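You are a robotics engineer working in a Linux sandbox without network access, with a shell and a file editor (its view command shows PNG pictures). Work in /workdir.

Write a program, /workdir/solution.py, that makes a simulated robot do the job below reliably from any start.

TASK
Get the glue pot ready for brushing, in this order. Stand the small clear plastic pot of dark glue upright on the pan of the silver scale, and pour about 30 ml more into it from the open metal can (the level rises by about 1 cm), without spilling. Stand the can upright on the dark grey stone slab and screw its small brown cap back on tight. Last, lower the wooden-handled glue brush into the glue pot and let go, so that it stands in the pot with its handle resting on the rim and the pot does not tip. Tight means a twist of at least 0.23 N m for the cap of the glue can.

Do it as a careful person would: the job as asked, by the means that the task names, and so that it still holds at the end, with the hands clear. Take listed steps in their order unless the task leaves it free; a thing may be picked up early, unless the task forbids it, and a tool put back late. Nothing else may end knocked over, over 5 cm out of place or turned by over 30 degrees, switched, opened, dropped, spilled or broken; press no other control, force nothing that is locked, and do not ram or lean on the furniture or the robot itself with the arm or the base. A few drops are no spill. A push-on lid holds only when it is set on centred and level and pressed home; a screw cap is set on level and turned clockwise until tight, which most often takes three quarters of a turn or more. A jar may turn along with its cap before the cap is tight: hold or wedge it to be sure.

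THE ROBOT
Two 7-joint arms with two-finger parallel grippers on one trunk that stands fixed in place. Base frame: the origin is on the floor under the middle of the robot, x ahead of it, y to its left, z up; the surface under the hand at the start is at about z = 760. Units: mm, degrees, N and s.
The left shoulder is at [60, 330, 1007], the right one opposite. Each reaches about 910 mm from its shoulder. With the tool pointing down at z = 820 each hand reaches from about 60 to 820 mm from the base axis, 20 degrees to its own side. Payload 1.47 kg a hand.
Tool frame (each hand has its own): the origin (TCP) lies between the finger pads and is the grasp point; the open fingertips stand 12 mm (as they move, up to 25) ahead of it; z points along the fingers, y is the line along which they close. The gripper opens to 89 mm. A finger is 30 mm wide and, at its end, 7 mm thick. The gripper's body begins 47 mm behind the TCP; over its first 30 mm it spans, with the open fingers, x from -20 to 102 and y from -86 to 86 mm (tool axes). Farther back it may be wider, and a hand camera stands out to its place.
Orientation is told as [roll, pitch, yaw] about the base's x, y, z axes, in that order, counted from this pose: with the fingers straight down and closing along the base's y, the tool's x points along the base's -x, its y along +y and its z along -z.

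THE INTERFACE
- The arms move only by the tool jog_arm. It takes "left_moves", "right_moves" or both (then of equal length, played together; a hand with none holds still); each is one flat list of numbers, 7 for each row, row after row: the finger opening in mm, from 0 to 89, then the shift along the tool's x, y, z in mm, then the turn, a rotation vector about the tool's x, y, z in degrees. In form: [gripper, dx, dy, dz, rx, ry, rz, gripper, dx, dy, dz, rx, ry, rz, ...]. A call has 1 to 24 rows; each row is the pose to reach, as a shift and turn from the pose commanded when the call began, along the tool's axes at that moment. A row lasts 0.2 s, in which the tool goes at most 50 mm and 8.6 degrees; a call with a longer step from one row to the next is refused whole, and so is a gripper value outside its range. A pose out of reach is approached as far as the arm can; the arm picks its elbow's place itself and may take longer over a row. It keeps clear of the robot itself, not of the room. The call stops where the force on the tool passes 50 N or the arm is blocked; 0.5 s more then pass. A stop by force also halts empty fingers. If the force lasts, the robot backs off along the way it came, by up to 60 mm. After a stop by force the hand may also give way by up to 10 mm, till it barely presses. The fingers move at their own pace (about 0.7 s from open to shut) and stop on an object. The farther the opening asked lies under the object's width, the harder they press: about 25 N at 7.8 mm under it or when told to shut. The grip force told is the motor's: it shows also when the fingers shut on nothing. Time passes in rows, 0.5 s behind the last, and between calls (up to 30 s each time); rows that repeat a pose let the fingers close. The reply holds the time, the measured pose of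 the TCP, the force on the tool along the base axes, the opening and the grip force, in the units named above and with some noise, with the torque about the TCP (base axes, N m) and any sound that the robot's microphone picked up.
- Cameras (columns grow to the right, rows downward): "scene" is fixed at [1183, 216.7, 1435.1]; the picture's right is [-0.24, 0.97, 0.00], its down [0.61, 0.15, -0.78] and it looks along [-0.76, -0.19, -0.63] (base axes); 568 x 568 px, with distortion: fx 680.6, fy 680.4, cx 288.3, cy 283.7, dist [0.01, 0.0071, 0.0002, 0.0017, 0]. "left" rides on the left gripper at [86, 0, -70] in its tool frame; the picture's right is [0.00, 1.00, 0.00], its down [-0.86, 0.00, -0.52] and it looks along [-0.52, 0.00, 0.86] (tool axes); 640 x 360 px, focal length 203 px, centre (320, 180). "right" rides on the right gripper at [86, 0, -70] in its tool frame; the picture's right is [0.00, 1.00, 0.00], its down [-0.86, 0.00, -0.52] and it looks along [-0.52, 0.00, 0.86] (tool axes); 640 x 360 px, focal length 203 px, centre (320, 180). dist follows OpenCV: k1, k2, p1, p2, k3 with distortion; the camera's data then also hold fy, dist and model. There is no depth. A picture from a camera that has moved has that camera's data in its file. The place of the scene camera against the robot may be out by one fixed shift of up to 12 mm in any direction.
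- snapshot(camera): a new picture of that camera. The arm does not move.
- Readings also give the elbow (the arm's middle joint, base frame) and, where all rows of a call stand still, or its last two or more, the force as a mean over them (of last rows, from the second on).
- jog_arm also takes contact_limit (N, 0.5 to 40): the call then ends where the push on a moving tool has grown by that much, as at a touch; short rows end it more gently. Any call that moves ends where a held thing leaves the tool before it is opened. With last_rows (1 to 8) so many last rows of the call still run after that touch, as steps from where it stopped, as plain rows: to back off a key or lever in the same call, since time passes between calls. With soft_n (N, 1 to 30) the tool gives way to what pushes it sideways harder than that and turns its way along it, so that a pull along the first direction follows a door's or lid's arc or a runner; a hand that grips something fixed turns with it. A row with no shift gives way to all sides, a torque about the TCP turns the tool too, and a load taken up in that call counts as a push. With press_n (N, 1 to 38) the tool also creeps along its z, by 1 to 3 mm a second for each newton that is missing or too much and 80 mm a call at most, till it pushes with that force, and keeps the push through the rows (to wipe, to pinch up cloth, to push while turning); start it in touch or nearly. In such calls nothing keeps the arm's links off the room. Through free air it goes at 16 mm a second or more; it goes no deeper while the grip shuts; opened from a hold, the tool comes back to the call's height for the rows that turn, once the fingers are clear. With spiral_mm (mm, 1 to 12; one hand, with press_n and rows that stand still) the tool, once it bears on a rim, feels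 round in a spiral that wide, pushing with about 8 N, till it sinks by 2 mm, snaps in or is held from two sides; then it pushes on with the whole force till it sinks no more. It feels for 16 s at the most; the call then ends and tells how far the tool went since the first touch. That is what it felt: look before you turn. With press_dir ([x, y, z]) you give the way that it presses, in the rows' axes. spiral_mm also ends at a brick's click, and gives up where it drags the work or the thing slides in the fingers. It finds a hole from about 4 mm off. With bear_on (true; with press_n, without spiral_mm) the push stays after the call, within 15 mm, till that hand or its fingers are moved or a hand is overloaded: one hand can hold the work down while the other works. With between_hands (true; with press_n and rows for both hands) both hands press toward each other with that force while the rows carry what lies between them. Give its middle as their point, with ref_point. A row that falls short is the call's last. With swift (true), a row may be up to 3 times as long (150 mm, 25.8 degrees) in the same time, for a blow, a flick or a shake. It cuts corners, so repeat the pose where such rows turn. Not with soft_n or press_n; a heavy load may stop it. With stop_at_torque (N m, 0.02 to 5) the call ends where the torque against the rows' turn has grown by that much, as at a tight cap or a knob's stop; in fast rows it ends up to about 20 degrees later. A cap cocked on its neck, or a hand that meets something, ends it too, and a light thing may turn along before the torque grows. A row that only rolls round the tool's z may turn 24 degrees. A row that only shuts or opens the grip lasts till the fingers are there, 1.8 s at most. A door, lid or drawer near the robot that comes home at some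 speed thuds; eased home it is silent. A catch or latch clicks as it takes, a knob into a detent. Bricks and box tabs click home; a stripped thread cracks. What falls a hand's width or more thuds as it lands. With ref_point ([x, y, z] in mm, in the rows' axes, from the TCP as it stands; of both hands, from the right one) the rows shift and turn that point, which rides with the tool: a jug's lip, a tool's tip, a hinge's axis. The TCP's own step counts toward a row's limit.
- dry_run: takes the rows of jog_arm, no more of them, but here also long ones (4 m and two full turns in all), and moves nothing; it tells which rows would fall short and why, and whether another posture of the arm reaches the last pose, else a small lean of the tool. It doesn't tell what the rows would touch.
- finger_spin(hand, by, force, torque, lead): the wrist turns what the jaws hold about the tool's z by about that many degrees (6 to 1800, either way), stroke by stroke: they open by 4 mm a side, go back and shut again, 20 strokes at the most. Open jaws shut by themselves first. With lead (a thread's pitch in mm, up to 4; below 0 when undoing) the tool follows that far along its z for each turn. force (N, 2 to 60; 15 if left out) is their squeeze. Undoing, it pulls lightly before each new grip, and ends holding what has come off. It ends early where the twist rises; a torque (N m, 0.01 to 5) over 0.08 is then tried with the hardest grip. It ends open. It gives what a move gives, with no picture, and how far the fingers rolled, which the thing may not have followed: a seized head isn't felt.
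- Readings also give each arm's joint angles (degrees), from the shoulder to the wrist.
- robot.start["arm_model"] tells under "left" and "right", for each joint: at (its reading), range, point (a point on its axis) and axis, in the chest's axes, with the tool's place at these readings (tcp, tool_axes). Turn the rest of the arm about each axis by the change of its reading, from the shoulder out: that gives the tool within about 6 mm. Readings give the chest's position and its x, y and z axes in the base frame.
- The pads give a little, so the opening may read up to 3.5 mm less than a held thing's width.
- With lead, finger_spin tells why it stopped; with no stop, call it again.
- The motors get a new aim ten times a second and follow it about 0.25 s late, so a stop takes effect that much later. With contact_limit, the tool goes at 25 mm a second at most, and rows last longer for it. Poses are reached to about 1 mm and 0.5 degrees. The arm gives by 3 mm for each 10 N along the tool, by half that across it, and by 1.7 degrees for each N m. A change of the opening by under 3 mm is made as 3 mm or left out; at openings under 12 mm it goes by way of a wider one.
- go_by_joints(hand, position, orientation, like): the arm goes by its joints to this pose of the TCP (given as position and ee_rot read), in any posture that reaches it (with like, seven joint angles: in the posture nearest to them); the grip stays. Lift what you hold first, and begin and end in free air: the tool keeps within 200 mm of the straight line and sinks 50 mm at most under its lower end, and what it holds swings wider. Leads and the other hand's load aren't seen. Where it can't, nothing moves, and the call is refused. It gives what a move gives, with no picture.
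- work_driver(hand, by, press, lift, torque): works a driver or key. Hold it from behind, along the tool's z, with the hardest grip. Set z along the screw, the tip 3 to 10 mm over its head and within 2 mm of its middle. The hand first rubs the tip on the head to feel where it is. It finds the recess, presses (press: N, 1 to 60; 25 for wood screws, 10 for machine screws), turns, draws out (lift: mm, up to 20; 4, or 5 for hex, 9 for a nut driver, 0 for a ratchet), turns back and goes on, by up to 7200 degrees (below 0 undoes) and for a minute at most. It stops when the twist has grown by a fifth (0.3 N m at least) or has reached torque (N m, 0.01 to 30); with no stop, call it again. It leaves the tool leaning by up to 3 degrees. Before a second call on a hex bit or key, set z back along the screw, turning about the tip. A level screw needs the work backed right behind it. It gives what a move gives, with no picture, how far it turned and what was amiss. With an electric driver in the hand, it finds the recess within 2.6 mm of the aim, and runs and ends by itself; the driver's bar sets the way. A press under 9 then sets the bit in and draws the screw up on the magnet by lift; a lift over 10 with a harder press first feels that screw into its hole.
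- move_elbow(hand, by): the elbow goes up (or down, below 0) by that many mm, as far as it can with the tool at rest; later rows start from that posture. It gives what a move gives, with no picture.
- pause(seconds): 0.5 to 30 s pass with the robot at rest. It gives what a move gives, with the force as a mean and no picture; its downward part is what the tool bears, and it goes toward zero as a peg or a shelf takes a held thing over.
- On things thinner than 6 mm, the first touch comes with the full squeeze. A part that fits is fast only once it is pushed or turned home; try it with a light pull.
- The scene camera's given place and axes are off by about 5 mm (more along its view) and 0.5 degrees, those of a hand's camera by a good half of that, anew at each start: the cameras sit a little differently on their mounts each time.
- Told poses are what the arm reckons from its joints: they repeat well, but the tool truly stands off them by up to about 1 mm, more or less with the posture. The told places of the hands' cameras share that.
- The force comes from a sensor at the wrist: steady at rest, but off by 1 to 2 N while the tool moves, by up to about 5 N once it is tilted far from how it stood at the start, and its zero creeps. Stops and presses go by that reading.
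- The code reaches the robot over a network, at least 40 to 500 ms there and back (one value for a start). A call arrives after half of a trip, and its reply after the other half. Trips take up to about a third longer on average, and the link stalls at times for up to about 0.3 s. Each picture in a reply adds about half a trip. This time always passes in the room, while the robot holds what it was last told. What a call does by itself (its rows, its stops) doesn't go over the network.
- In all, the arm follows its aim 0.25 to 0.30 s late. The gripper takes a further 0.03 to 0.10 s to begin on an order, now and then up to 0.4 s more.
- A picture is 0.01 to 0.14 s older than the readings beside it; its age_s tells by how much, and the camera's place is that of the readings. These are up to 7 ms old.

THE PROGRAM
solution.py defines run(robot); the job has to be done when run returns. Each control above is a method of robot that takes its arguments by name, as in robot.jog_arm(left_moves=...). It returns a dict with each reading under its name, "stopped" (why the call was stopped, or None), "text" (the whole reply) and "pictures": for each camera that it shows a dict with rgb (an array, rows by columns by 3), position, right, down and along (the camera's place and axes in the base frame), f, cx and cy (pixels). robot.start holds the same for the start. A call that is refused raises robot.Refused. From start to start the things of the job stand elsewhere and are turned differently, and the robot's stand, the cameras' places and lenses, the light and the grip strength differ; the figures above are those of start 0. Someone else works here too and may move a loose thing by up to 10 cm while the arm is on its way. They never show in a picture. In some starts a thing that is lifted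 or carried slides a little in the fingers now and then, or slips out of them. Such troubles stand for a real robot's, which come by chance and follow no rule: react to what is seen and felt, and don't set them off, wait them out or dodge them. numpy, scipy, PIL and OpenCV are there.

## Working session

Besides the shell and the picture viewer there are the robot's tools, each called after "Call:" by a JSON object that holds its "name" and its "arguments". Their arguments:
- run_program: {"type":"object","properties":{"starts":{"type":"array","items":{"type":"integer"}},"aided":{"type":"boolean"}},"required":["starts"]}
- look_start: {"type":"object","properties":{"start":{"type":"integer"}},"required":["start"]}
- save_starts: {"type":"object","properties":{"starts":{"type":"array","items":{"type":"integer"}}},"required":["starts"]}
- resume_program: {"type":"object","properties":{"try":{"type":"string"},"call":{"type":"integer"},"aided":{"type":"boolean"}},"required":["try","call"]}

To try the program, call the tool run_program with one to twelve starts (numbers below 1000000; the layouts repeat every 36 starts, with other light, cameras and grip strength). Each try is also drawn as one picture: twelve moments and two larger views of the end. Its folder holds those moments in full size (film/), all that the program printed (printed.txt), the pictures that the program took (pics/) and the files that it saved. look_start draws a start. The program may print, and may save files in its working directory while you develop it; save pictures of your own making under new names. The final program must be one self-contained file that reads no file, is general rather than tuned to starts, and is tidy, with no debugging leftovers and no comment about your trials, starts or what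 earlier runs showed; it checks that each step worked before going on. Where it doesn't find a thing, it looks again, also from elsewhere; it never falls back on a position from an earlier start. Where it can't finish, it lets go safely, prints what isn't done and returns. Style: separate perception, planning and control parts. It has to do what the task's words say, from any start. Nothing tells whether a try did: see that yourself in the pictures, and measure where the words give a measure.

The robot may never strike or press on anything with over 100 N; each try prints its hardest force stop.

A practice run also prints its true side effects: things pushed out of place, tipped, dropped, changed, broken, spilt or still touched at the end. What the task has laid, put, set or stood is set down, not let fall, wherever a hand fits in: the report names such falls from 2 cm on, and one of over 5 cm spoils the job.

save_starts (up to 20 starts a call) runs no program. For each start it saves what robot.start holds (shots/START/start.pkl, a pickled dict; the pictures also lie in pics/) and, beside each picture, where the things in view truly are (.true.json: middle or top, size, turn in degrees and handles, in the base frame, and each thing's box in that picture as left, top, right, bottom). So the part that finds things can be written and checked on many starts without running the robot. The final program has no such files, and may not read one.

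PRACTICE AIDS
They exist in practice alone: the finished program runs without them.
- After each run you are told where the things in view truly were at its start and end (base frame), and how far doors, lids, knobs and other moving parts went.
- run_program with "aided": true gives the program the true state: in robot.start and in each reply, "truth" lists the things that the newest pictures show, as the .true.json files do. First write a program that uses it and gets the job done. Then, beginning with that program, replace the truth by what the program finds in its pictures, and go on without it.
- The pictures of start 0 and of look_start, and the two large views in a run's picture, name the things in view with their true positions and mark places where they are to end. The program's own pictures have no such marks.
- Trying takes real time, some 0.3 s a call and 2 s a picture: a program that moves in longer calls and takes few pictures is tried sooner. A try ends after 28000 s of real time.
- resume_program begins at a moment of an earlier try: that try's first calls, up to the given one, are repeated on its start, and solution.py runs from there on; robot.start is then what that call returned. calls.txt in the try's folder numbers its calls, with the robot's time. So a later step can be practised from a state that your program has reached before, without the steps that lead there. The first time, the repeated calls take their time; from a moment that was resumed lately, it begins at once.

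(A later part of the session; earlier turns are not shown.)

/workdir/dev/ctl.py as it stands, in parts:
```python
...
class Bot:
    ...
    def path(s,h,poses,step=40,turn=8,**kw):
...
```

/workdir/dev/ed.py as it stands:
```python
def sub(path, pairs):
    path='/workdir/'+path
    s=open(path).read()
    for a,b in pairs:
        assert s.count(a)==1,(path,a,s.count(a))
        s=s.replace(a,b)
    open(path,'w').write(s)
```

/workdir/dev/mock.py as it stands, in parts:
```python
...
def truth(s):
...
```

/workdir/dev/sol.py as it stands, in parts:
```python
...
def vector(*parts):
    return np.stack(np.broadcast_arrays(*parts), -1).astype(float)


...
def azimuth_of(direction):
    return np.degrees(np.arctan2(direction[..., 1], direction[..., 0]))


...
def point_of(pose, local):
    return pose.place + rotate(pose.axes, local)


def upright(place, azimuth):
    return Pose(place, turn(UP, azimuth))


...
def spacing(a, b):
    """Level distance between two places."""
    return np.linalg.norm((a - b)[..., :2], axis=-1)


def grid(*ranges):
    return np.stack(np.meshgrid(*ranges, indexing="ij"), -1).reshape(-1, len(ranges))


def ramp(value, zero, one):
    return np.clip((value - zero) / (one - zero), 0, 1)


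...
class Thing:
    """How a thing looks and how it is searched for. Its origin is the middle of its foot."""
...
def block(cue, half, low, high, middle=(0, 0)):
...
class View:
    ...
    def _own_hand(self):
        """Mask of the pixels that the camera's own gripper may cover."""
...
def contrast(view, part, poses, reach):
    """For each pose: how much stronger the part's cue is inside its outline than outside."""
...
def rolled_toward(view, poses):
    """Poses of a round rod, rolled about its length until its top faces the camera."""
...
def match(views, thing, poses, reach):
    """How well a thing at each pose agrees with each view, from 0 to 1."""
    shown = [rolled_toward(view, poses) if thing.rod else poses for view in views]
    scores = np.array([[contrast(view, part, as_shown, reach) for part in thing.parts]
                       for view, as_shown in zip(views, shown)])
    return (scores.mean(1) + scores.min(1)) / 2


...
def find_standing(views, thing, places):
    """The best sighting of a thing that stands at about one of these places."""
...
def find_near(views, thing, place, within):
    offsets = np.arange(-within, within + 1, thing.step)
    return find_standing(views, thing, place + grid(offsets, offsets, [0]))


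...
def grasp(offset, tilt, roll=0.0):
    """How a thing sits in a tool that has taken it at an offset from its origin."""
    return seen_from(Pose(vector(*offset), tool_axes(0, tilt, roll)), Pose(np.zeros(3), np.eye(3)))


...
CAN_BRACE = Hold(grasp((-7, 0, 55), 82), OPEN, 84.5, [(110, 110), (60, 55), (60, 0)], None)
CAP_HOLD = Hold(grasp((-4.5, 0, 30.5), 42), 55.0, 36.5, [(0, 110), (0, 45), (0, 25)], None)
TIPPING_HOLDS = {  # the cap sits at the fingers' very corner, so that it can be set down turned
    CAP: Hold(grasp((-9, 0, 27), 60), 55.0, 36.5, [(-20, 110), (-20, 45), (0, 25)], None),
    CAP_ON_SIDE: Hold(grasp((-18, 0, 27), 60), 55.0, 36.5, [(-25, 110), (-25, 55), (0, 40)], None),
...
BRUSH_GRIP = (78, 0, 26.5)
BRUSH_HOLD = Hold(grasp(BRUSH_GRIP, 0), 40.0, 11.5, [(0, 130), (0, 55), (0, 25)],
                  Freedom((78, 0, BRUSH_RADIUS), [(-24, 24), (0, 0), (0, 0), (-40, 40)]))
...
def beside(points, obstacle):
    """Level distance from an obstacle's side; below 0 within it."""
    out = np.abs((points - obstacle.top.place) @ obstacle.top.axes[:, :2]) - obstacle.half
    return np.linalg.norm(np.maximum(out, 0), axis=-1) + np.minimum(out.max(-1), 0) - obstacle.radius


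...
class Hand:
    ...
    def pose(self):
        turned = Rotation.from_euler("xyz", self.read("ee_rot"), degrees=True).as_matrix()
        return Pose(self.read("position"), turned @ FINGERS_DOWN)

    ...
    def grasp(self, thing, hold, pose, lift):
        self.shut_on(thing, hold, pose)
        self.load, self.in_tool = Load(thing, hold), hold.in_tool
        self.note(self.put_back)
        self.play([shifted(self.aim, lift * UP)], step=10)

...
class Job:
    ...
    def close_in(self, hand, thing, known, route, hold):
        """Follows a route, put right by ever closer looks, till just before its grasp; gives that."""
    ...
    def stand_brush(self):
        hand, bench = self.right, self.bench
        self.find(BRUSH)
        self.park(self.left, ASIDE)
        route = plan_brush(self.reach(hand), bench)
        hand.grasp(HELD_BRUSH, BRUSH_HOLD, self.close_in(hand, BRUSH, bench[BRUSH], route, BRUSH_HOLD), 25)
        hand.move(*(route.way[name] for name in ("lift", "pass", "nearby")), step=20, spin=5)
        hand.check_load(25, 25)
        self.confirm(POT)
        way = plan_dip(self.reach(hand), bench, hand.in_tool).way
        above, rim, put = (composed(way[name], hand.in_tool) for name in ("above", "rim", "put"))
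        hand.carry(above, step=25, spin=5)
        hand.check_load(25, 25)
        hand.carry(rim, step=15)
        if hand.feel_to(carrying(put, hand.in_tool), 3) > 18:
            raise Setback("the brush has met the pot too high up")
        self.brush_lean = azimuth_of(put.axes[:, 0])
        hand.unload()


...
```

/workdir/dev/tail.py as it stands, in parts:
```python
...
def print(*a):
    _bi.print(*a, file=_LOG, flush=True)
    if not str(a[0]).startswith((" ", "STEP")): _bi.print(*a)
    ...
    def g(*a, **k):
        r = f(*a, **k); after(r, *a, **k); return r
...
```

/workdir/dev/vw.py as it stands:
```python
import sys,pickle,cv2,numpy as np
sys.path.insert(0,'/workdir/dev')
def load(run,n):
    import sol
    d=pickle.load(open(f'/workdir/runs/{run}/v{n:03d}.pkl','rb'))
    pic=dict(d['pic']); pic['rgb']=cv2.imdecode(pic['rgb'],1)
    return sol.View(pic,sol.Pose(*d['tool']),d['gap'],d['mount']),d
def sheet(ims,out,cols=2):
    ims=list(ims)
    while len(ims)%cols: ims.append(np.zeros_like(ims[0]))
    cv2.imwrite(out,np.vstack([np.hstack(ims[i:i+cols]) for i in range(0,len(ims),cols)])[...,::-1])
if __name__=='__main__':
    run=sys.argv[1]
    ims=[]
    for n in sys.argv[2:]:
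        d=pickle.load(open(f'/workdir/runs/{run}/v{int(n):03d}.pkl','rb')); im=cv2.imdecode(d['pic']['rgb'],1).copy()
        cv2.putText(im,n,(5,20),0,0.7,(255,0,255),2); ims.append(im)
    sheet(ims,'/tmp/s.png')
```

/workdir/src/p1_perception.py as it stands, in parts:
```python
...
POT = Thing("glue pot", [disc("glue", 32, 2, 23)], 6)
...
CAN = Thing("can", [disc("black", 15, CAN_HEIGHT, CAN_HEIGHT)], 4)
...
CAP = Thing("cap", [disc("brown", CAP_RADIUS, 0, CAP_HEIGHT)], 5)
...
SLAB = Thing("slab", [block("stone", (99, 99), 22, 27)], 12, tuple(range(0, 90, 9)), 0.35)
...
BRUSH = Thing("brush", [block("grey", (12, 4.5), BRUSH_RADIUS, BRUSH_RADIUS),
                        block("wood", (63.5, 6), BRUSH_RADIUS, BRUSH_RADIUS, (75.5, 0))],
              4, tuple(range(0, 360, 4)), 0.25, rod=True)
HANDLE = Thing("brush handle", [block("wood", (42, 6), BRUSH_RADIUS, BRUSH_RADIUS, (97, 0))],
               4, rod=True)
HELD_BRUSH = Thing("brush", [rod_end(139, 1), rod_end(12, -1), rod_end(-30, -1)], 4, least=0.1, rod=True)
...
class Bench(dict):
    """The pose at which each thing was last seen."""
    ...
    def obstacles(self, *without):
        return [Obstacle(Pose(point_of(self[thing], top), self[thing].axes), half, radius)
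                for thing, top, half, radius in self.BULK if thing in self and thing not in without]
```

```bash
cd /workdir; cat dev/tail.py; cat dev/events.sh; ls dev
```

```text
# ---------------- development tail (not part of the final program) ----------------
import pickle as _pk, time as _tm, traceback as _tb
np.set_printoptions(precision=1, suppress=True, linewidth=220)
import builtins as _bi
_LOG = open("log.txt", "w")
def print(*a):
    _bi.print(*a, file=_LOG, flush=True)
    if not str(a[0]).startswith((" ", "STEP")): _bi.print(*a)
_T, _N, _t0 = {}, [0], _tm.time()
_NAMES = {"glue pot": "glue pot", "can": "refill can of glue", "capped can": "refill can of glue", "cap": "cap of the glue can",
          "brush": "glue brush", "brush handle": "glue brush", "slab": "granite slab_top", "scale": "glue scale pan_top"}
_MID = {"glue pot": (0, 0, 31), "can": (0, 0, 83), "capped can": (0, 0, 83), "cap": (0, 0, 7.5), "brush": (54, 0, 5.5), "brush handle": (54, 0, 5.5), "slab": (0, 0, 30), "scale": (18, 0, 18)}
def _note(o):
    t = o.get("truth") or []
    for x in (t if isinstance(t, list) else t.get("things", [])):
        _T[x["name"] + ("_top" if "top" in x else "")] = x
def _err(thing, pose):
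    t = _T.get(_NAMES.get(thing.name))
    mid = point_of(pose, _MID.get(thing.name, (0, 0, 0)))
    return f"{thing.name} at {mid}" + ("" if t is None else f" err {mid - np.array(t.get('centre', t.get('top')))} true tilt {t.get('tilt')} yaw {t.get('yaw')}")
def _wrap(owner, name, after):
    f = owner[name] if isinstance(owner, dict) else getattr(owner, name)
    def g(*a, **k):
        r = f(*a, **k); after(r, *a, **k); return r
    owner.__setitem__(name, g) if isinstance(owner, dict) else setattr(owner, name, g)
class _Spy:
    def __init__(s, robot): s.r, s.start, s.Refused, s.n = robot, robot.start, robot.Refused, 0; _note(robot.start)
    def __getattr__(s, name):
        def call(**k):
            o = getattr(s.r, name)(**k); s.n += 1; _note(o); s.last = o
            if name != "snapshot":
                h = k.get("hand") or ("right" if "right_moves" in k else "left")
                opt = {a: b for a, b in k.items() if a in ("contact_limit", "press_n", "stop_at_torque")}
                snd = [l for l in o["text"].splitlines() if "sound" in l or "microph" in l]
                print(f"  {s.n:3d} t{o['t']:.0f} {name[:3]} {h[0]} {np.array(o[h + '_position'])} q{np.round(o[h + '_joint angles']).astype(int)} F{np.array(o[h + '_contact_force'])} Tz {o['left_ft_torque'][2]},{o['right_ft_torque'][2]} gap {o[h + '_finger_gap']}/{o[h + '_gripper_force']} {opt or ''} {(o['stopped'] or '')[:110]} {snd or ''}")
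            return o
        return call
def _looked(v, hand):
    _N[0] = hand.robot.n
    pic = dict(v.picture); pic["rgb"] = cv2.imencode(".png", v.picture["rgb"])[1]
    _pk.dump(dict(pic=pic, tool=tuple(v.tool), gap=v.gap, mount=hand.mount, truth=dict(_T), side=hand.side), open(f"v{_N[0]:03d}.pkl", "wb"))
_wrap(Hand, "look", _looked)
_G = globals()
_wrap(_G, "shows_hollow", lambda r, *a: print("   HOLLOW", r))
_wrap(_G, "find_standing", lambda r, views, thing, places: thing is BUTTON or print(f"   v{_N[0]} n{len(views)} L{r.pose.place[2]:.0f} p{len(places)} {'side ' * (thing is CAP_ON_SIDE)}{_err(thing, r.pose)} az {azimuth_of(r.pose.axes[:, 0]):.0f} score {r.score:.2f}"))
_wrap(_G, "find_held", lambda r, view, thing, g, fr: print(f"   v{_N[0]} HELD {_err(thing, composed(view.tool, r.pose))} moved {rotate(inverse(g.axes), g.place) - rotate(inverse(r.pose.axes), r.pose.place)} pivot {turn_between(g.axes, r.pose.axes)} score {r.score:.2f}"))
_wrap(_G, "find_leaning", lambda r, views, *a: print(f"   v{_N[0]} LEAN {_err(HANDLE, r.pose)} score {r.score:.2f}"))
_wrap(_G, "best_route", lambda r, *a, **k: print(f"   route {list(r.way)[-1]} room {r.room:.0f} q{np.round(list(r.postures.values())[0]).astype(int)}"))
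_wrap(_G, "read_grams", lambda r, *a: print(f"   v{_N[0]} DISPLAY {r} real {_tm.time() - _t0:.0f}"))
_wrap(Job, "take_can", lambda r, *a: print("   WEIGHT", r[0], "az", r[2].azimuth, "brink", Dosing(r[0]).brink))
_wrap(Job, "next_step", lambda r, *a: print("STEP", r and r.__name__, f"real {_tm.time() - _t0:.0f}"))
_wrap(Dosing, "note", lambda r, s, *a: print("   POUR", a, "brink", s.brink))
if SKIP_POUR:
    def _dose(self, tipped, dosing):
        self.right.note_pose(); self.right.play([carrying(tipped(75), self.right.in_tool)], step=15, spin=3); self.right.check_load(35, 15); self.weigh_pot(); self.poured = DOSE
    Job.dose = _dose
_run = run
def run(robot):
    if robot.start["t"] > 100:
        print("RESUMED; keys", [k for k in robot.start if "_" not in k or "arm" in k])
        _wrap(Job, "__init__", lambda r, s, *a: setattr(s, "poured", DOSE))
    try: _run(_Spy(robot))
    except Exception: print(_tb.format_exc()); raise
    print(f"real {_tm.time() - _t0:.0f}")
# events.sh PREFIX : setbacks and the like
for r in /workdir/runs/$1*; do echo "== $(basename $r)"; grep -B${2:-1} "^Setback\|^While\|HOLLOW True\|^Traceback" $r/log.txt | grep -v "^--" | sed 's/ Tz [^ ]*//; s/q\[[^]]*\]//; s/; the commanded.*//' | cut -c1-175 | head -${3:-14}; grep "WEIGHT\|POUR" $r/log.txt | sed 's/np.float64//; s/\(\.[0-9]\)[0-9]*/\1/g; s/ POUR//; s/ brink [0-9.]*$//' | tr -s ' ' | tr '\n' ' '; echo; done
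__pycache__
base.py
blk.py
brief.sh
build.sh
cl.py
ctl.py
dc.py
dc3.py
dc4.py
disp.py
dt.py
ed.py
events.sh
fing.py
font.txt
glyphs.py
glyphs2.py
legs.py
level.py
lk.py
mock.py
mockall.sh
ocr.py
pc.py
plan0.py
search1.py
search2.py
search3.py
search4.py
search5.py
slides.py
sol.py
summ.py
t1.py
tail.py
tb.py
tb2.py
tp1.py
tp2.py
tp3.py
tp4.py
tp5.py
tp6.py
tp7.py
tp8.py
tq1.py
vw.py
```

```bash
cd /workdir/dev; cat > /tmp/a.py <<'E'
import sys; sys.path.insert(0,'/workdir/dev')
from mock import *
for s in range(36):
    W=truth(s); b=Bench(W)
    ob=b.obstacles(BRUSH)
    names=['pot','can','neck','scale','slab']
    pts=point_of(W[BRUSH],vector(np.array([63,78,93.]),0,0))
    cap=W[CAP].place
    print(s,'slab',W[SLAB].place[:2],round(float(azimuth_of(W[SLAB].axes[:,0]))),'brush grip->slab',beside(pts,ob[4]),'cap->slab',beside(cap,ob[4]).round(),'cap->can',beside(cap,ob[1]).round(), 'pot->',[int(beside(W[POT].place,o)-34) for o in ob[1:]], 'can->',[int(beside(W[CAN].place,o)-43) for o in (ob[0],ob[3],ob[4])])
E
python /tmp/a.py
```

```text
0 slab [711.  21.] 45 brush grip->slab [153. 143. 132.] cap->slab 241.0 cap->can 73.0 pot-> [174, 201, 19, 170] can-> [174, 214, 92]
1 slab [774. -73.] 158 brush grip->slab [109. 104.  98.] cap->slab 193.0 cap->can 135.0 pot-> [125, 152, 32, 211] can-> [125, 163, 57]
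2 slab [714. -55.] 100 brush grip->slab [99. 87. 77.] cap->slab 211.0 cap->can 127.0 pot-> [166, 193, 42, 182] can-> [166, 174, 59]
3 slab [768. -46.] -152 brush grip->slab [131. 118. 105.] cap->slab 241.0 cap->can 164.0 pot-> [124, 151, 40, 208] can-> [124, 120, 84]
4 slab [746. -19.] 21 brush grip->slab [90. 76. 63.] cap->slab 206.0 cap->can 49.0 pot-> [156, 183, 53, 149] can-> [156, 234, 111]
5 slab [710. -22.] 156 brush grip->slab [133. 127. 121.] cap->slab 185.0 cap->can 142.0 pot-> [144, 171, 22, 150] can-> [144, 142, 19]
6 slab [711. -23.] 113 brush grip->slab [129. 117. 106.] cap->slab 240.0 cap->can 101.0 pot-> [135, 162, 77, 142] can-> [135, 209, 69]
7 slab [745. -26.] 139 brush grip->slab [146. 137. 127.] cap->slab 228.0 cap->can 138.0 pot-> [64, 91, 58, 154] can-> [64, 146, 64]
8 slab [776. -31.] -17 brush grip->slab [141. 136. 132.] cap->slab 216.0 cap->can 171.0 pot-> [84, 111, 41, 204] can-> [84, 118, 78]
9 slab [ 743. -108.] 161 brush grip->slab [108. 103.  98.] cap->slab 175.0 cap->can 51.0 pot-> [182, 209, 37, 177] can-> [182, 236, 59]
10 slab [843. -29.] -93 brush grip->slab [101.  89.  78.] cap->slab 215.0 cap->can 56.0 pot-> [146, 173, 45, 131] can-> [146, 259, 88]
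11 slab [816.  19.] 112 brush grip->slab [127. 115. 103.] cap->slab 240.0 cap->can 75.0 pot-> [56, 83, 104, 74] can-> [56, 227, 96]
12 slab [848.  78.] 11 brush grip->slab [326. 314. 303.] cap->slab 433.0 cap->can 105.0 pot-> [65, 92, 78, 274] can-> [65, 208, 261]
13 slab [859.  -1.] 92 brush grip->slab [273. 261. 250.] cap->slab 376.0 cap->can 185.0 pot-> [67, 94, 60, 313] can-> [67, 109, 206]
14 slab [827.  11.] 89 brush grip->slab [117. 108. 102.] cap->slab 216.0 cap->can 177.0 pot-> [124, 151, 25, 194] can-> [124, 109, 97]
15 slab [ 697. -103.] 0 brush grip->slab [27. 27. 27.] cap->slab 120.0 cap->can 187.0 pot-> [80, 107, 30, 164] can-> [80, 97, 51]
16 slab [682. -77.] 91 brush grip->slab [102. 102. 102.] cap->slab 145.0 cap->can 93.0 pot-> [198, 225, 28, 109] can-> [198, 192, 20]
17 slab [686. -77.] 102 brush grip->slab [65. 53. 43.] cap->slab 182.0 cap->can 159.0 pot-> [141, 168, 45, 195] can-> [141, 128, 42]
18 slab [651.  39.] -100 brush grip->slab [133. 130. 127.] cap->slab 173.0 cap->can 144.0 pot-> [41, 68, 40, 72] can-> [41, 140, 23]
19 slab [908.  77.] -9 brush grip->slab [293. 284. 275.] cap->slab 385.0 cap->can 105.0 pot-> [78, 105, 97, 278] can-> [78, 204, 205]
20 slab [715. -75.] -86 brush grip->slab [100.  98.  99.] cap->slab 173.0 cap->can 93.0 pot-> [58, 85, 75, 78] can-> [58, 192, 56]
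21 slab [779.  -9.] 20 brush grip->slab [148. 137. 126.] cap->slab 257.0 cap->can 119.0 pot-> [97, 124, 23, 69] can-> [97, 187, 82]
22 slab [699. -14.] -156 brush grip->slab [126. 116. 106.] cap->slab 234.0 cap->can 129.0 pot-> [69, 96, 69, 111] can-> [69, 163, 65]
23 slab [ 769. -135.] -87 brush grip->slab [81. 68. 57.] cap->slab 198.0 cap->can 179.0 pot-> [52, 79, 28, 179] can-> [52, 105, 116]
24 slab [829. 113.] 173 brush grip->slab [333. 324. 315.] cap->slab 424.0 cap->can 188.0 pot-> [132, 159, 48, 333] can-> [132, 125, 182]
25 slab [744. -10.] -88 brush grip->slab [124. 120. 117.] cap->slab 204.0 cap->can 105.0 pot-> [111, 138, 82, 151] can-> [111, 196, 47]
26 slab [766.  14.] -3 brush grip->slab [150. 149. 148.] cap->slab 199.0 cap->can 93.0 pot-> [73, 100, 63, 88] can-> [73, 192, 49]
27 slab [ 777. -122.] 107 brush grip->slab [66. 53. 42.] cap->slab 182.0 cap->can 126.0 pot-> [60, 87, 72, 114] can-> [60, 159, 47]
28 slab [784. -78.] -90 brush grip->slab [95. 83. 72.] cap->slab 211.0 cap->can 101.0 pot-> [59, 86, 77, 151] can-> [59, 191, 102]
29 slab [777. -56.] 103 brush grip->slab [112.  99.  87.] cap->slab 229.0 cap->can 105.0 pot-> [86, 113, 104, 153] can-> [86, 205, 70]
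30 slab [712. -19.] -136 brush grip->slab [160. 149. 139.] cap->slab 249.0 cap->can 151.0 pot-> [130, 157, 43, 193] can-> [130, 137, 44]
31 slab [717. -59.] 108 brush grip->slab [109.  95.  82.] cap->slab 226.0 cap->can 168.0 pot-> [112, 139, 50, 199] can-> [112, 118, 68]
32 slab [823.  -3.] 172 brush grip->slab [153. 148. 144.] cap->slab 229.0 cap->can 147.0 pot-> [55, 82, 25, 132] can-> [55, 141, 82]
33 slab [ 734. -128.] -175 brush grip->slab [59. 50. 45.] cap->slab 169.0 cap->can 154.0 pot-> [125, 152, 42, 188] can-> [125, 131, 88]
34 slab [768. -23.] -72 brush grip->slab [95. 88. 83.] cap->slab 192.0 cap->can 102.0 pot-> [52, 79, 89, 91] can-> [52, 182, 75]
35 slab [677.  34.] 97 brush grip->slab [109. 105. 103.] cap->slab 190.0 cap->can 119.0 pot-> [112, 139, 46, 122] can-> [112, 165, 72]
```

```bash
cd /workdir; ls runs/021_start15 | head -20; python dev/vw.py 021_start15 642 644 646 692
```

```text
calls.txt
film
film.png
log.txt
pics
printed.txt
solution.py
v001.pkl
v002.pkl
v003.pkl
v004.pkl
v007.pkl
v008.pkl
v010.pkl
v012.pkl
v014.pkl
v020.pkl
v021.pkl
v022.pkl
v031.pkl
```

View /tmp/s.png

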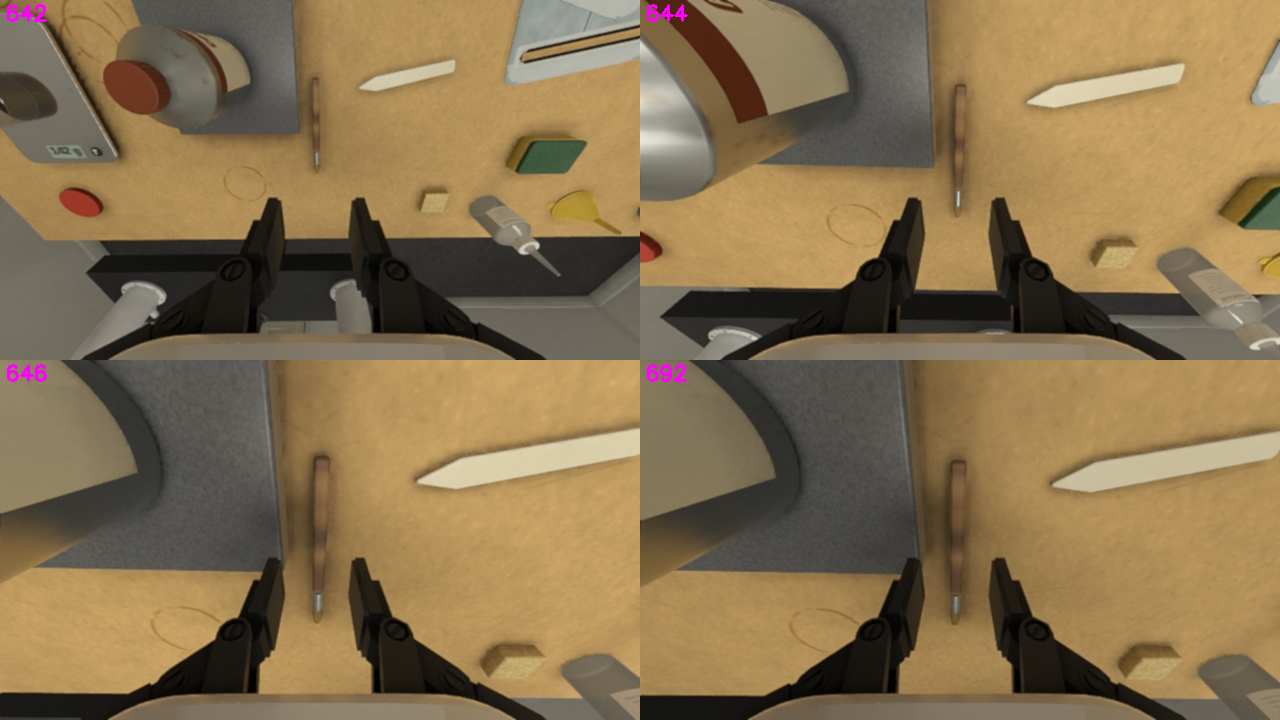

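```bash
cd /workdir/dev; cat vw.py; cat > /tmp/a.py <<'E'
import sys; sys.path.insert(0,'/workdir/dev')
from vw import *
import sol; from sol import *
np.set_printoptions(precision=2,suppress=True,linewidth=220)
ims=[]
for n in (646,692,710):
    v=load('021_start15',n)
    v=v[0] if isinstance(v,tuple) else v
    s=find_near([v],BRUSH,np.array([541.9,-229.2,760]),48); print(n,s.pose.place,azimuth_of(s.pose.axes[:,0]),s.score)
    ys=np.arange(-6,6.1,1)
    for sc in (6.4,2,0.5):
      print(sc,match([v],BRUSH,upright(vector(541,-230+ys,760),0*ys),sc)[0])
    for az in (0,2,4):
        p=upright(vector(541,-230,760)[None],np.array([az*1.]))
        print(az,[ [float(contrast(v,pt,rolled_toward(v,p),r)[0].round(2)) for pt in BRUSH.parts] for r in (6.4,2,.3)])
    im=np.nan_to_num(v.cues['wood'])*255; im2=np.nan_to_num(v.cues['grey'])*255
    ims.append(np.hstack([im[60:300,220:420],im2[60:300,220:420]]))
cv2.imwrite('/tmp/s.png',cv2.resize(np.hstack(ims),None,fx=1.3,fy=1.3))
E
python /tmp/a.py
```

```text
import sys,pickle,cv2,numpy as np
sys.path.insert(0,'/workdir/dev')
def load(run,n):
    import sol
    d=pickle.load(open(f'/workdir/runs/{run}/v{n:03d}.pkl','rb'))
    pic=dict(d['pic']); pic['rgb']=cv2.imdecode(pic['rgb'],1)
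    return sol.View(pic,sol.Pose(*d['tool']),d['gap'],d['mount']),d
def sheet(ims,out,cols=2):
    ims=list(ims)
    while len(ims)%cols: ims.append(np.zeros_like(ims[0]))
    cv2.imwrite(out,np.vstack([np.hstack(ims[i:i+cols]) for i in range(0,len(ims),cols)])[...,::-1])
if __name__=='__main__':
    run=sys.argv[1]
    ims=[]
    for n in sys.argv[2:]:
        d=pickle.load(open(f'/workdir/runs/{run}/v{int(n):03d}.pkl','rb')); im=cv2.imdecode(d['pic']['rgb'],1).copy()
        cv2.putText(im,n,(5,20),0,0.7,(255,0,255),2); ims.append(im)
    sheet(ims,'/tmp/s.png')
646 [ 540.56 -230.01  760.  ] 0.40552072222222085 0.44962114095687866
6.4 [-0.12  0.01  0.19  0.26  0.33  0.41  0.44  0.42  0.36  0.3   0.19  0.03 -0.11]
2 [-0.05  0.04  0.09  0.13  0.21  0.31  0.36  0.33  0.24  0.15  0.1   0.05 -0.04]
0.5 [-0.05  0.04  0.09  0.13  0.21  0.31  0.36  0.33  0.24  0.15  0.1   0.05 -0.04]
0 [[0.92, 0.28], [0.83, 0.21], [0.83, 0.21]]
2 [[0.92, 0.3], [0.83, 0.19], [0.83, 0.19]]
4 [[0.92, 0.27], [0.82, 0.17], [0.82, 0.17]]
692 [ 540.94 -230.21  760.  ] 4.506146973684213 0.4152355670928955
6.4 [-0.12  0.03  0.19  0.27  0.35  0.4   0.43  0.4   0.33  0.27  0.17 -0.01 -0.12]
2 [-0.04  0.05  0.11  0.15  0.23  0.32  0.35  0.3   0.21  0.14  0.09  0.03 -0.07]
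0.5 [-0.04  0.05  0.11  0.15  0.23  0.32  0.35  0.3   0.21  0.14  0.09  0.03 -0.07]
0 [[0.92, 0.26], [0.83, 0.2], [0.83, 0.2]]
2 [[0.92, 0.27], [0.82, 0.17], [0.82, 0.17]]
4 [[0.91, 0.26], [0.81, 0.18], [0.81, 0.18]]
710 [ 540.98 -229.99  760.  ] 0.6383758895131082 0.43705624938011167
6.4 [-0.13 -0.01  0.15  0.24  0.32  0.4   0.43  0.42  0.36  0.3   0.23  0.05 -0.09]
2 [-0.06  0.03  0.09  0.12  0.2   0.29  0.35  0.33  0.25  0.16  0.1   0.05 -0.03]
0.5 [-0.06  0.03  0.09  0.12  0.2   0.29  0.35  0.33  0.25  0.16  0.1   0.05 -0.03]
0 [[0.93, 0.27], [0.83, 0.19], [0.83, 0.19]]
2 [[0.92, 0.3], [0.83, 0.18], [0.83, 0.18]]
4 [[0.92, 0.27], [0.81, 0.19], [0.81, 0.19]][ WARN:0@1.083] global loadsave.cpp:1063 imwrite_ Unsupported depth image for selected encoder is fallbacked to CV_8U.
```

View /tmp/s.png

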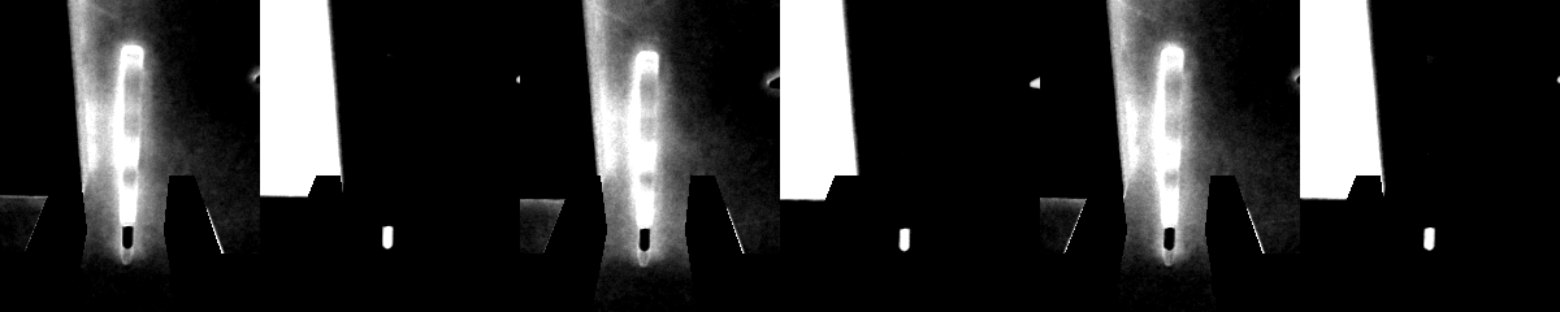

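```bash
cd /workdir/dev; cat > /tmp/a.py <<'E'
import sys,glob,re,os; sys.path.insert(0,'/workdir/dev')
from vw import *
import sol; from sol import *
from multiprocessing import Pool
np.set_printoptions(precision=2,suppress=True,linewidth=220)
items=[]
for f in sorted(glob.glob('/workdir/runs/0[12]*/log.txt')):
    run=f.split('/')[-2]; k=0
    for l in open(f):
        m=re.match(r'\s+v(\d+) n1 L760 p625 brush at .*true tilt (\S+) yaw (\S+)',l)
        if m and m[2]=='90' and m[3]=='90.0' and os.path.exists(f'/workdir/runs/{run}/v{int(m[1]):03d}.pkl'):
            k+=1
            if k<=21: items.append((run,int(m[1])))
def job(it):
    v,d=load(*it); t=d['truth']['glue brush']; c=np.array(t['centre']); f=vector(c[0]-54,c[1],760)
    red,green,blue=np.moveaxis(v.rgb,-1,0)
    tan=(red>1.08*green)&(red<1.7*green)&(green>1.2*blue)&(green>60); table=np.median(v.rgb[tan],0)
    r,light,b=np.moveaxis(np.log(v.rgb/table),-1,0); cool=b-r; redness=r-light+.33*cool; grey=ramp(cool,.15,.45); hid=v._own_hand()
    hp=light-cv2.medianBlur(np.uint8(np.clip(light*60+160,0,255)),41).astype(float)/60+160/60
    out=[v.place[2]-760]; P0=BRUSH.parts[1]
    for cue,part in ((None,P0),(None,block("wood",(63.5,7.5),5.5,5.5,(75.5,0))),(ramp(redness,0.0,0.12)*(1-grey),P0),(ramp(6*redness-light,0.0,1.2)*(1-grey),P0),(ramp(3*redness-hp,0,.8)*(1-grey),P0),(ramp(6*redness-0.5*light,0.0,1.0)*(1-grey),P0)):
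        if cue is not None: cue=cue.copy(); cue[hid]=np.nan; v.cues['wood']=cue
        th=Thing('b',[BRUSH.parts[0],part],4,BRUSH.turns,.25,True)
        s=find_near([v],th,f+[1,1,0],48); g=point_of(s.pose,[78,0,0])
        out+=[g[1]-c[1],s.score]
    return out
with Pool(os.cpu_count()) as p: R=np.array(p.map(job,items))
print(len(R),os.cpu_count())
for lo,hi in((0,170),(170,260),(260,500)):
    m=(R[:,0]>lo)&(R[:,0]<=hi); e=np.abs(R[m,1::2]); print(lo,hi,m.sum(),'rms',np.sqrt((e**2).mean(0)),'max',e.max(0),'score min',R[m,2::2].min(0),'mean',R[m,2::2].mean(0))
E
python /tmp/a.py
```

```text
54 2
0 170 18 rms [1.8  1.29 0.59 0.91 1.26 0.7 ] max [4.56 2.42 1.08 1.51 1.92 1.24] score min [0.43 0.49 0.6  0.49 0.42 0.54] mean [0.47 0.54 0.62 0.53 0.48 0.56]
170 260 18 rms [1.42 1.12 0.57 1.18 1.5  0.83] max [2.21 1.79 1.18 2.06 2.3  1.36] score min [0.43 0.51 0.55 0.49 0.45 0.51] mean [0.46 0.54 0.59 0.51 0.48 0.53]
260 500 18 rms [1.35 1.38 0.93 1.23 1.39 1.11] max [2.01 2.1  1.9  1.69 2.01 1.48] score min [0.45 0.5  0.5  0.48 0.45 0.48] mean [0.48 0.53 0.54 0.5  0.49 0.51]
```

```bash
cd /workdir/dev; cat > /tmp/a.py <<'E'
import sys,glob,re,os; sys.path.insert(0,'/workdir/dev')
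from vw import *
import sol; from sol import *
from multiprocessing import Pool
np.set_printoptions(precision=2,suppress=True,linewidth=220)
items=[]
for f in sorted(glob.glob('/workdir/runs/0[12]*/log.txt')):
    run=f.split('/')[-2]; k=0
    have=sorted(int(p[-7:-4]) for p in glob.glob(f'/workdir/runs/{run}/v???.pkl'))
    for l in open(f):
        m=re.match(r'\s+v(\d+) n([23]) L760 p(\d{5}) brush at .*true tilt (\S+) yaw (\S+)',l)
        if m and m[4]=='90' and m[5]=='90.0' and int(m[1]) in have:
            k+=1
            if k<=2: items.append((run,[h for h in have if h<=int(m[1])][-2:]))
def job(it):
    run,ns=it; vs=[load(run,n) for n in ns]; d=vs[-1][1]; vs=[v for v,_ in vs]
    c=np.array(d['truth']['glue brush']['centre']); f=vector(c[0]-54,c[1],760)
    places=grid(np.arange(290,960,4),np.arange(-470,470,4),[760.]); far=places[spacing(places,f)>30]
    out=[]
    for var in range(4):
      for v in vs:
        red,green,blue=np.moveaxis(v.rgb,-1,0)
        tan=(red>1.08*green)&(red<1.7*green)&(green>1.2*blue)&(green>60); table=np.median(v.rgb[tan],0)
        r,light,b=np.moveaxis(np.log(v.rgb/table),-1,0); cool=b-r; redness=r-light+.33*cool; grey=ramp(cool,.15,.45); hid=v._own_hand()
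        cue=[None,v.cues['brown'],ramp(redness,0.0,0.12)*(1-grey),ramp(6*redness-0.5*light,0.0,1.0)*(1-grey)][var]
        if cue is not None: cue=cue.copy(); cue[hid]=np.nan; v.cues['wood']=cue
      s=find_standing(vs,BRUSH,places); o=find_standing(vs,BRUSH,far)
      out+=[spacing(point_of(s.pose,[78,0,0]),f+[78,0,0]),s.score,o.score]
    return out
with Pool(os.cpu_count()) as p: R=np.array(p.map(job,items))
print(len(R))
for i in range(4):
    e,s,o=R[:,3*i:3*i+3].T; print(i,'err',np.sort(e)[-4:],'score low',np.sort(s)[:4],'mean',s.mean().round(2),'other',np.sort(o)[-4:])
E
time python /tmp/a.py
```

```text
25
0 err [  6.13 408.05 408.09 467.13] score low [0.24 0.28 0.29 0.32] mean 0.42 other [0.3  0.31 0.34 0.35]
1 err [  6.25 484.06 489.67 489.82] score low [0.16 0.2  0.2  0.2 ] mean 0.28 other [0.19 0.21 0.23 0.25]
2 err [  6.26 406.84 492.96 494.87] score low [0.15 0.19 0.2  0.22] mean 0.3 other [0.19 0.19 0.2  0.21]
3 err [  6.51 354.37 466.15 477.81] score low [0.21 0.23 0.24 0.24] mean 0.34 other [0.24 0.24 0.27 0.3 ]
real	1m17.124s
user	2m8.990s
sys	0m18.173s
```

```bash
cd /workdir/dev; cat > /tmp/a.py <<'E'
import sys,glob,re,os; sys.path.insert(0,'/workdir/dev')
from vw import *
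import sol; from sol import *
from multiprocessing import Pool
np.set_printoptions(precision=2,suppress=True,linewidth=220)
items=[]
for f in sorted(glob.glob('/workdir/runs/0*/log.txt')):
    run=f.split('/')[-2]; k=0
    for l in open(f):
        m=re.match(r'\s+v(\d+) n1 L760 p625 brush at .*true tilt (\S+) yaw (\S+)',l)
        if m and os.path.exists(f'/workdir/runs/{run}/v{int(m[1]):03d}.pkl'):
            k+=1
            if k<=9 and m[2]=='90' and abs(float(m[3])-90)<1.5: items.append((run,int(m[1])))
print(sorted({r for r,_ in items}))
def job(it):
    v,d=load(*it); t=d['truth']['glue brush']; c=np.array(t['centre']); f=vector(c[0]-54,c[1],760)
    out=[v.place[2]-760]; G,P0=BRUSH.parts; B=P0._replace(cue='brown'); B7=block("brown",(63.5,7),5.5,5.5,(75.5,0))
    for parts in ([G,P0],[G,B],[G,B7],[G,P0,B]):
        th=Thing('b',parts,4,BRUSH.turns,.25,True)
        s=find_near([v],th,f+[1,1,0],48); g=point_of(s.pose,[78,0,0])
        out+=[g[1]-c[1],s.score]
    return out
with Pool(os.cpu_count()) as p: R=np.array(p.map(job,items))
print(len(R),os.cpu_count())
for lo,hi in((0,170),(170,260),(260,500)):
    m=(R[:,0]>lo)&(R[:,0]<=hi); e=np.abs(R[m,1::2]); print(lo,hi,m.sum(),'rms',np.sqrt((e**2).mean(0)),'max',e.max(0),'score min',R[m,2::2].min(0),'mean',R[m,2::2].mean(0))
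E
python /tmp/a.py
```

```text
['019_start10', '019_start11', '019_start8', '019_start9', '020_start12', '020_start13', '020_start16', '020_start17', '020_start19', '021_start15', '021_start18', '021_start19', '021_start9']
45 2
0 170 15 rms [2.02 0.57 0.84 0.96] max [4.56 1.09 1.82 1.86] score min [0.43 0.57 0.53 0.41] mean [0.47 0.64 0.61 0.45]
170 260 15 rms [1.25 0.55 0.68 0.93] max [2.21 1.08 1.54 2.08] score min [0.43 0.48 0.46 0.41] mean [0.47 0.59 0.56 0.45]
260 500 15 rms [1.23 0.98 0.99 1.22] max [2.01 1.58 1.95 1.73] score min [0.45 0.45 0.43 0.43] mean [0.49 0.53 0.51 0.46]
```

```bash
cd /workdir; cp -r src src_v021; cat > /tmp/e.py <<'E'
import sys; sys.path.insert(0,'/workdir/dev')
from ed import sub
sub('src/p1_perception.py',[('''HANDLE = Thing("brush handle"''','''NEAR_BRUSH = Thing("brush", [BRUSH.parts[0], BRUSH.parts[1]._replace(cue="brown")],  # in the hand's shadow
                   4, BRUSH.turns, 0.25, rod=True)
HANDLE = Thing("brush handle"''')])
sub('src/p2_planning.py',[('''grasp(BRUSH_GRIP, 0), 40.0, 11.5, [(0, 130), (0, 55), (0, 25)]''','''grasp(BRUSH_GRIP, 0), 27.0, 11.5, [(0, 130), (0, 55), (0, 34)]'''),
('''55.0, 36.5, [(0, 110), (0, 45), (0, 25)]''','''55.0, 36.5, [(0, 110), (0, 45), (0, 33)]'''),
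('''[(-20, 110), (-20, 45), (0, 25)]''','''[(-20, 110), (-20, 45), (0, 33)]''')])
sub('src/p3_control.py',[('''        hand.grasp(HELD_BRUSH, BRUSH_HOLD, self.close_in(hand, BRUSH, bench[BRUSH], route, BRUSH_HOLD), 25)
''','''        take = self.close_in(hand, NEAR_BRUSH, bench[BRUSH], route, BRUSH_HOLD)
        hand.grasp(HELD_BRUSH, BRUSH_HOLD, take, 25)
''')])
E
python /tmp/e.py; sh dev/build.sh full; awk 'length>112{print FILENAME":"FNR": "length}' dev/sol.py; python -m pyflakes dev/sol.py 2>&1 | head; grep -n "STEP" runs/021_start15/log.txt | head; grep -n -B6 -m1 "STEP stand_brush" runs/021_start15/log.txt | cut -c1-150; grep -A45 -m1 "STEP stand_brush" runs/021_start9/log.txt | cut -c1-170 | tail -32
```

```text
dev/sol.py:701: 117
dev/sol.py:940: 113
dev/sol.py:1432: 117
python3.13: No module named pyflakes
9:STEP stand_pot real 12
37:STEP top_up real 82
63:STEP top_up real 145
149:STEP cap_can real 531
233:STEP stand_brush real 807
261:STEP stand_brush real 856
298:STEP stand_brush real 916
335:STEP stand_brush real 981
372:STEP stand_brush real 1051
409:STEP stand_brush real 1115
227-   route enter room 45 q[  1 -30  -7 117  -1  88 150]
228-  195 t317 go_ r [ 389.8 -369.4 1140.8] q[ -1 -30  -5 117   0  88 149] F[-0.2  0.5 -0.2] Tz -0.01,0.0 gap 88.7/0.1   
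229-   v197 n2 L760 p4424 scale at [668.5 219.2 778. ] err [ 0.5 -0.8  0. ] true tilt None yaw -90.0 az 0 score 0.88
230-   v197 n2 L760 p4424 slab at [ 698.4 -104.1  790. ] err [ 1.4 -1.1  1. ] true tilt None yaw 0.0 az 0 score 0.77
231-   v197 n2 L778 p17584 glue pot at [660.8 209.2 809. ] err [1.8 0.2 0. ] true tilt 0 yaw -148.0 az 0 score 0.54
232-   v197 n2 L790 p289 capped can at [687.6 -97.7 873. ] err [0.6 0.3 0. ] true tilt 0 yaw 121.0 az 0 score 0.93
233:STEP stand_brush real 807
  203 t349 jog r [ 618.2 -279.2  841.3] q[ -7  26  14 105  -7  50   9] F[ 0.3 -0.2 -0.2] Tz 0.01,0.0 gap 40.0/0.1   
   v204 n1 L760 p625 brush at [ 592.7 -278.5  765.5] err [-2.3  1.5  0.5] true tilt 90 yaw 90.0 az 2 score 0.50
  205 t352 jog r [ 617.2 -277.2  812.7] q[ -7  28  13 106  -8  46   9] F[ 0.3 -0.4 -0.1] Tz 0.01,0.01 gap 40.0/0.0   
  206 t353 jog r [ 617.4 -277.4  787.8] q[ -6  31  13 107  -9  43  10] F[0.5 0.  0. ] Tz 0.01,0.01 gap 40.0/0.0 {'contact_limit': 5}  
  207 t355 jog r [ 617.3 -277.4  787.8] q[ -6  31  13 107  -9  43  10] F[ 0.5 -0.2  0.4] Tz 0.01,0.0 gap 12.1/27.9   
  208 t357 jog r [ 617.2 -277.4  811.7] q[ -7  28  13 106  -8  46   9] F[ 0.2 -0.4 -0.3] Tz 0.01,0.0 gap 12.1/27.8   
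  209 t358 jog r [ 621.3 -273.9  832.3] q[ -6  27  13 104  -8  49  10] F[ 0.  -0.1 -0.6] Tz 0.01,-0.01 gap 12.1/27.9   
  210 t361 jog r [483.9 -78.4 832.5] q[  9  16  22 122  -9  43  24] F[ 0.2 -0.3 -0.1] Tz 0.02,0.0 gap 12.1/27.8   
  211 t365 jog r [ 620.   114.3 1006.6] q[  2  30  37 110 -17 -12  -6] F[ 0.5  0.  -0.7] Tz 0.01,0.06 gap 12.1/27.7   
   v212 HELD brush at [624.5 119.7 977.3] err [-1.5 -0.3  1.3] true tilt 150 yaw 140.0 moved [-2.3 -0.  -0. ] pivot [-0.  1.  0.] score 0.45
   v214 n2 L778 p1681 glue pot at [659.4 161.9 809. ] err [ 0.4 -0.1  0. ] true tilt 0 yaw -113.0 az 0 score 0.48
   route leave room 47 q[  6  52  36  95 -48 -30 -30]
  215 t369 jog r [603.2 191.2 982.7] q[  6  52  36  95 -49 -30 -30] F[ 0.7  0.4 -0.4] Tz 0.01,0.07 gap 12.1/27.6   
   v216 HELD brush at [622.3 199.7 960.3] err [-0.7 -1.3  0.3] true tilt 141 yaw 164.0 moved [-1.7 -0.  -0. ] pivot [-0.   1.2  0. ] score 0.51
  217 t371 jog r [603.4 192.1 946. ] q[  9  56  33  94 -47 -34 -33] F[ 1.2  0.1 -0.5] Tz 0.02,0.16 gap 12.1/28.1   
  218 t375 jog r [619.2 177.1 876.7] q[  8  66  32  88 -51 -37 -34] F[1.  0.1 0. ] Tz 0.02,0.11 gap 12.1/27.8 {'contact_limit': 3}  
  219 t376 jog r [619.2 177.1 876.7] q[  8  66  32  88 -51 -37 -34] F[ 0.8  0.3 -0.1] Tz 0.01,0.1 gap 40.0/0.1   
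  220 t377 jog r [589.8 115.6 892.2] q[  2  56  29 105 -50 -45 -36] F[ 0.6  0.4 -0.6] Tz 0.02,0.06 gap 40.0/0.1   
  221 t379 jog r [ 589.5  114.  1050.9] q[ -8  38  41 105 -64 -31 -12] F[ 0.9  0.2 -0.2] Tz 0.02,0.11 gap 40.0/0.1   
  222 t380 jog r [ 589.4  114.4 1051.3] q[ -8  38  41 105 -64 -31 -12] F[ 0.7  0.4 -0.1] Tz 0.01,0.06 gap 88.7/0.1   
   route enter room 38 q[ -75   78  145  110  -54  129 -150]
  223 t386 go_ r [ 390.5 -369.5 1139.9] q[ -92   66  139  112  -45  115 -161] F[ 0.2 -0.4  0. ] Tz 0.01,0.01 gap 88.7/0.0   
   route enter room 49 q[ -73   47  126   98  -46  104 -133]
  225 t389 go_ l [ 480.7  250.4 1159.9] q[ -72   48  126   98  -46  104 -132] F[-0.2 -0.8  0.4] Tz 0.01,0.01 gap 88.7/0.0   
   v227 n3 L760 p4424 scale at [667.5 172.5 778. ] err [-0.5  2.5  0. ] true tilt None yaw -90.0 az 0 score 0.97
   v227 n3 L760 p4424 slab at [ 741.7 -105.5  790. ] err [-1.3  2.5  1. ] true tilt None yaw 161.0 az 71 score 0.70
   v227 n3 L778 p17584 glue pot at [660.2 162.4 809. ] err [1.2 0.4 0. ] true tilt 0 yaw -113.0 az 0 score 0.79
   v227 n3 L790 p289 capped can at [688.8 -77.5 873. ] err [-3.2  5.5  0. ] true tilt 0 yaw -77.0 az 0 score 0.88
   v227 LEAN brush handle at [637.1 187.  848.2] err [-0.9  5.   1.2] true tilt 138 yaw 132.0 score 0.75
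STEP None real 934
Done: the pot has had 32 ml of glue.
real 934
```

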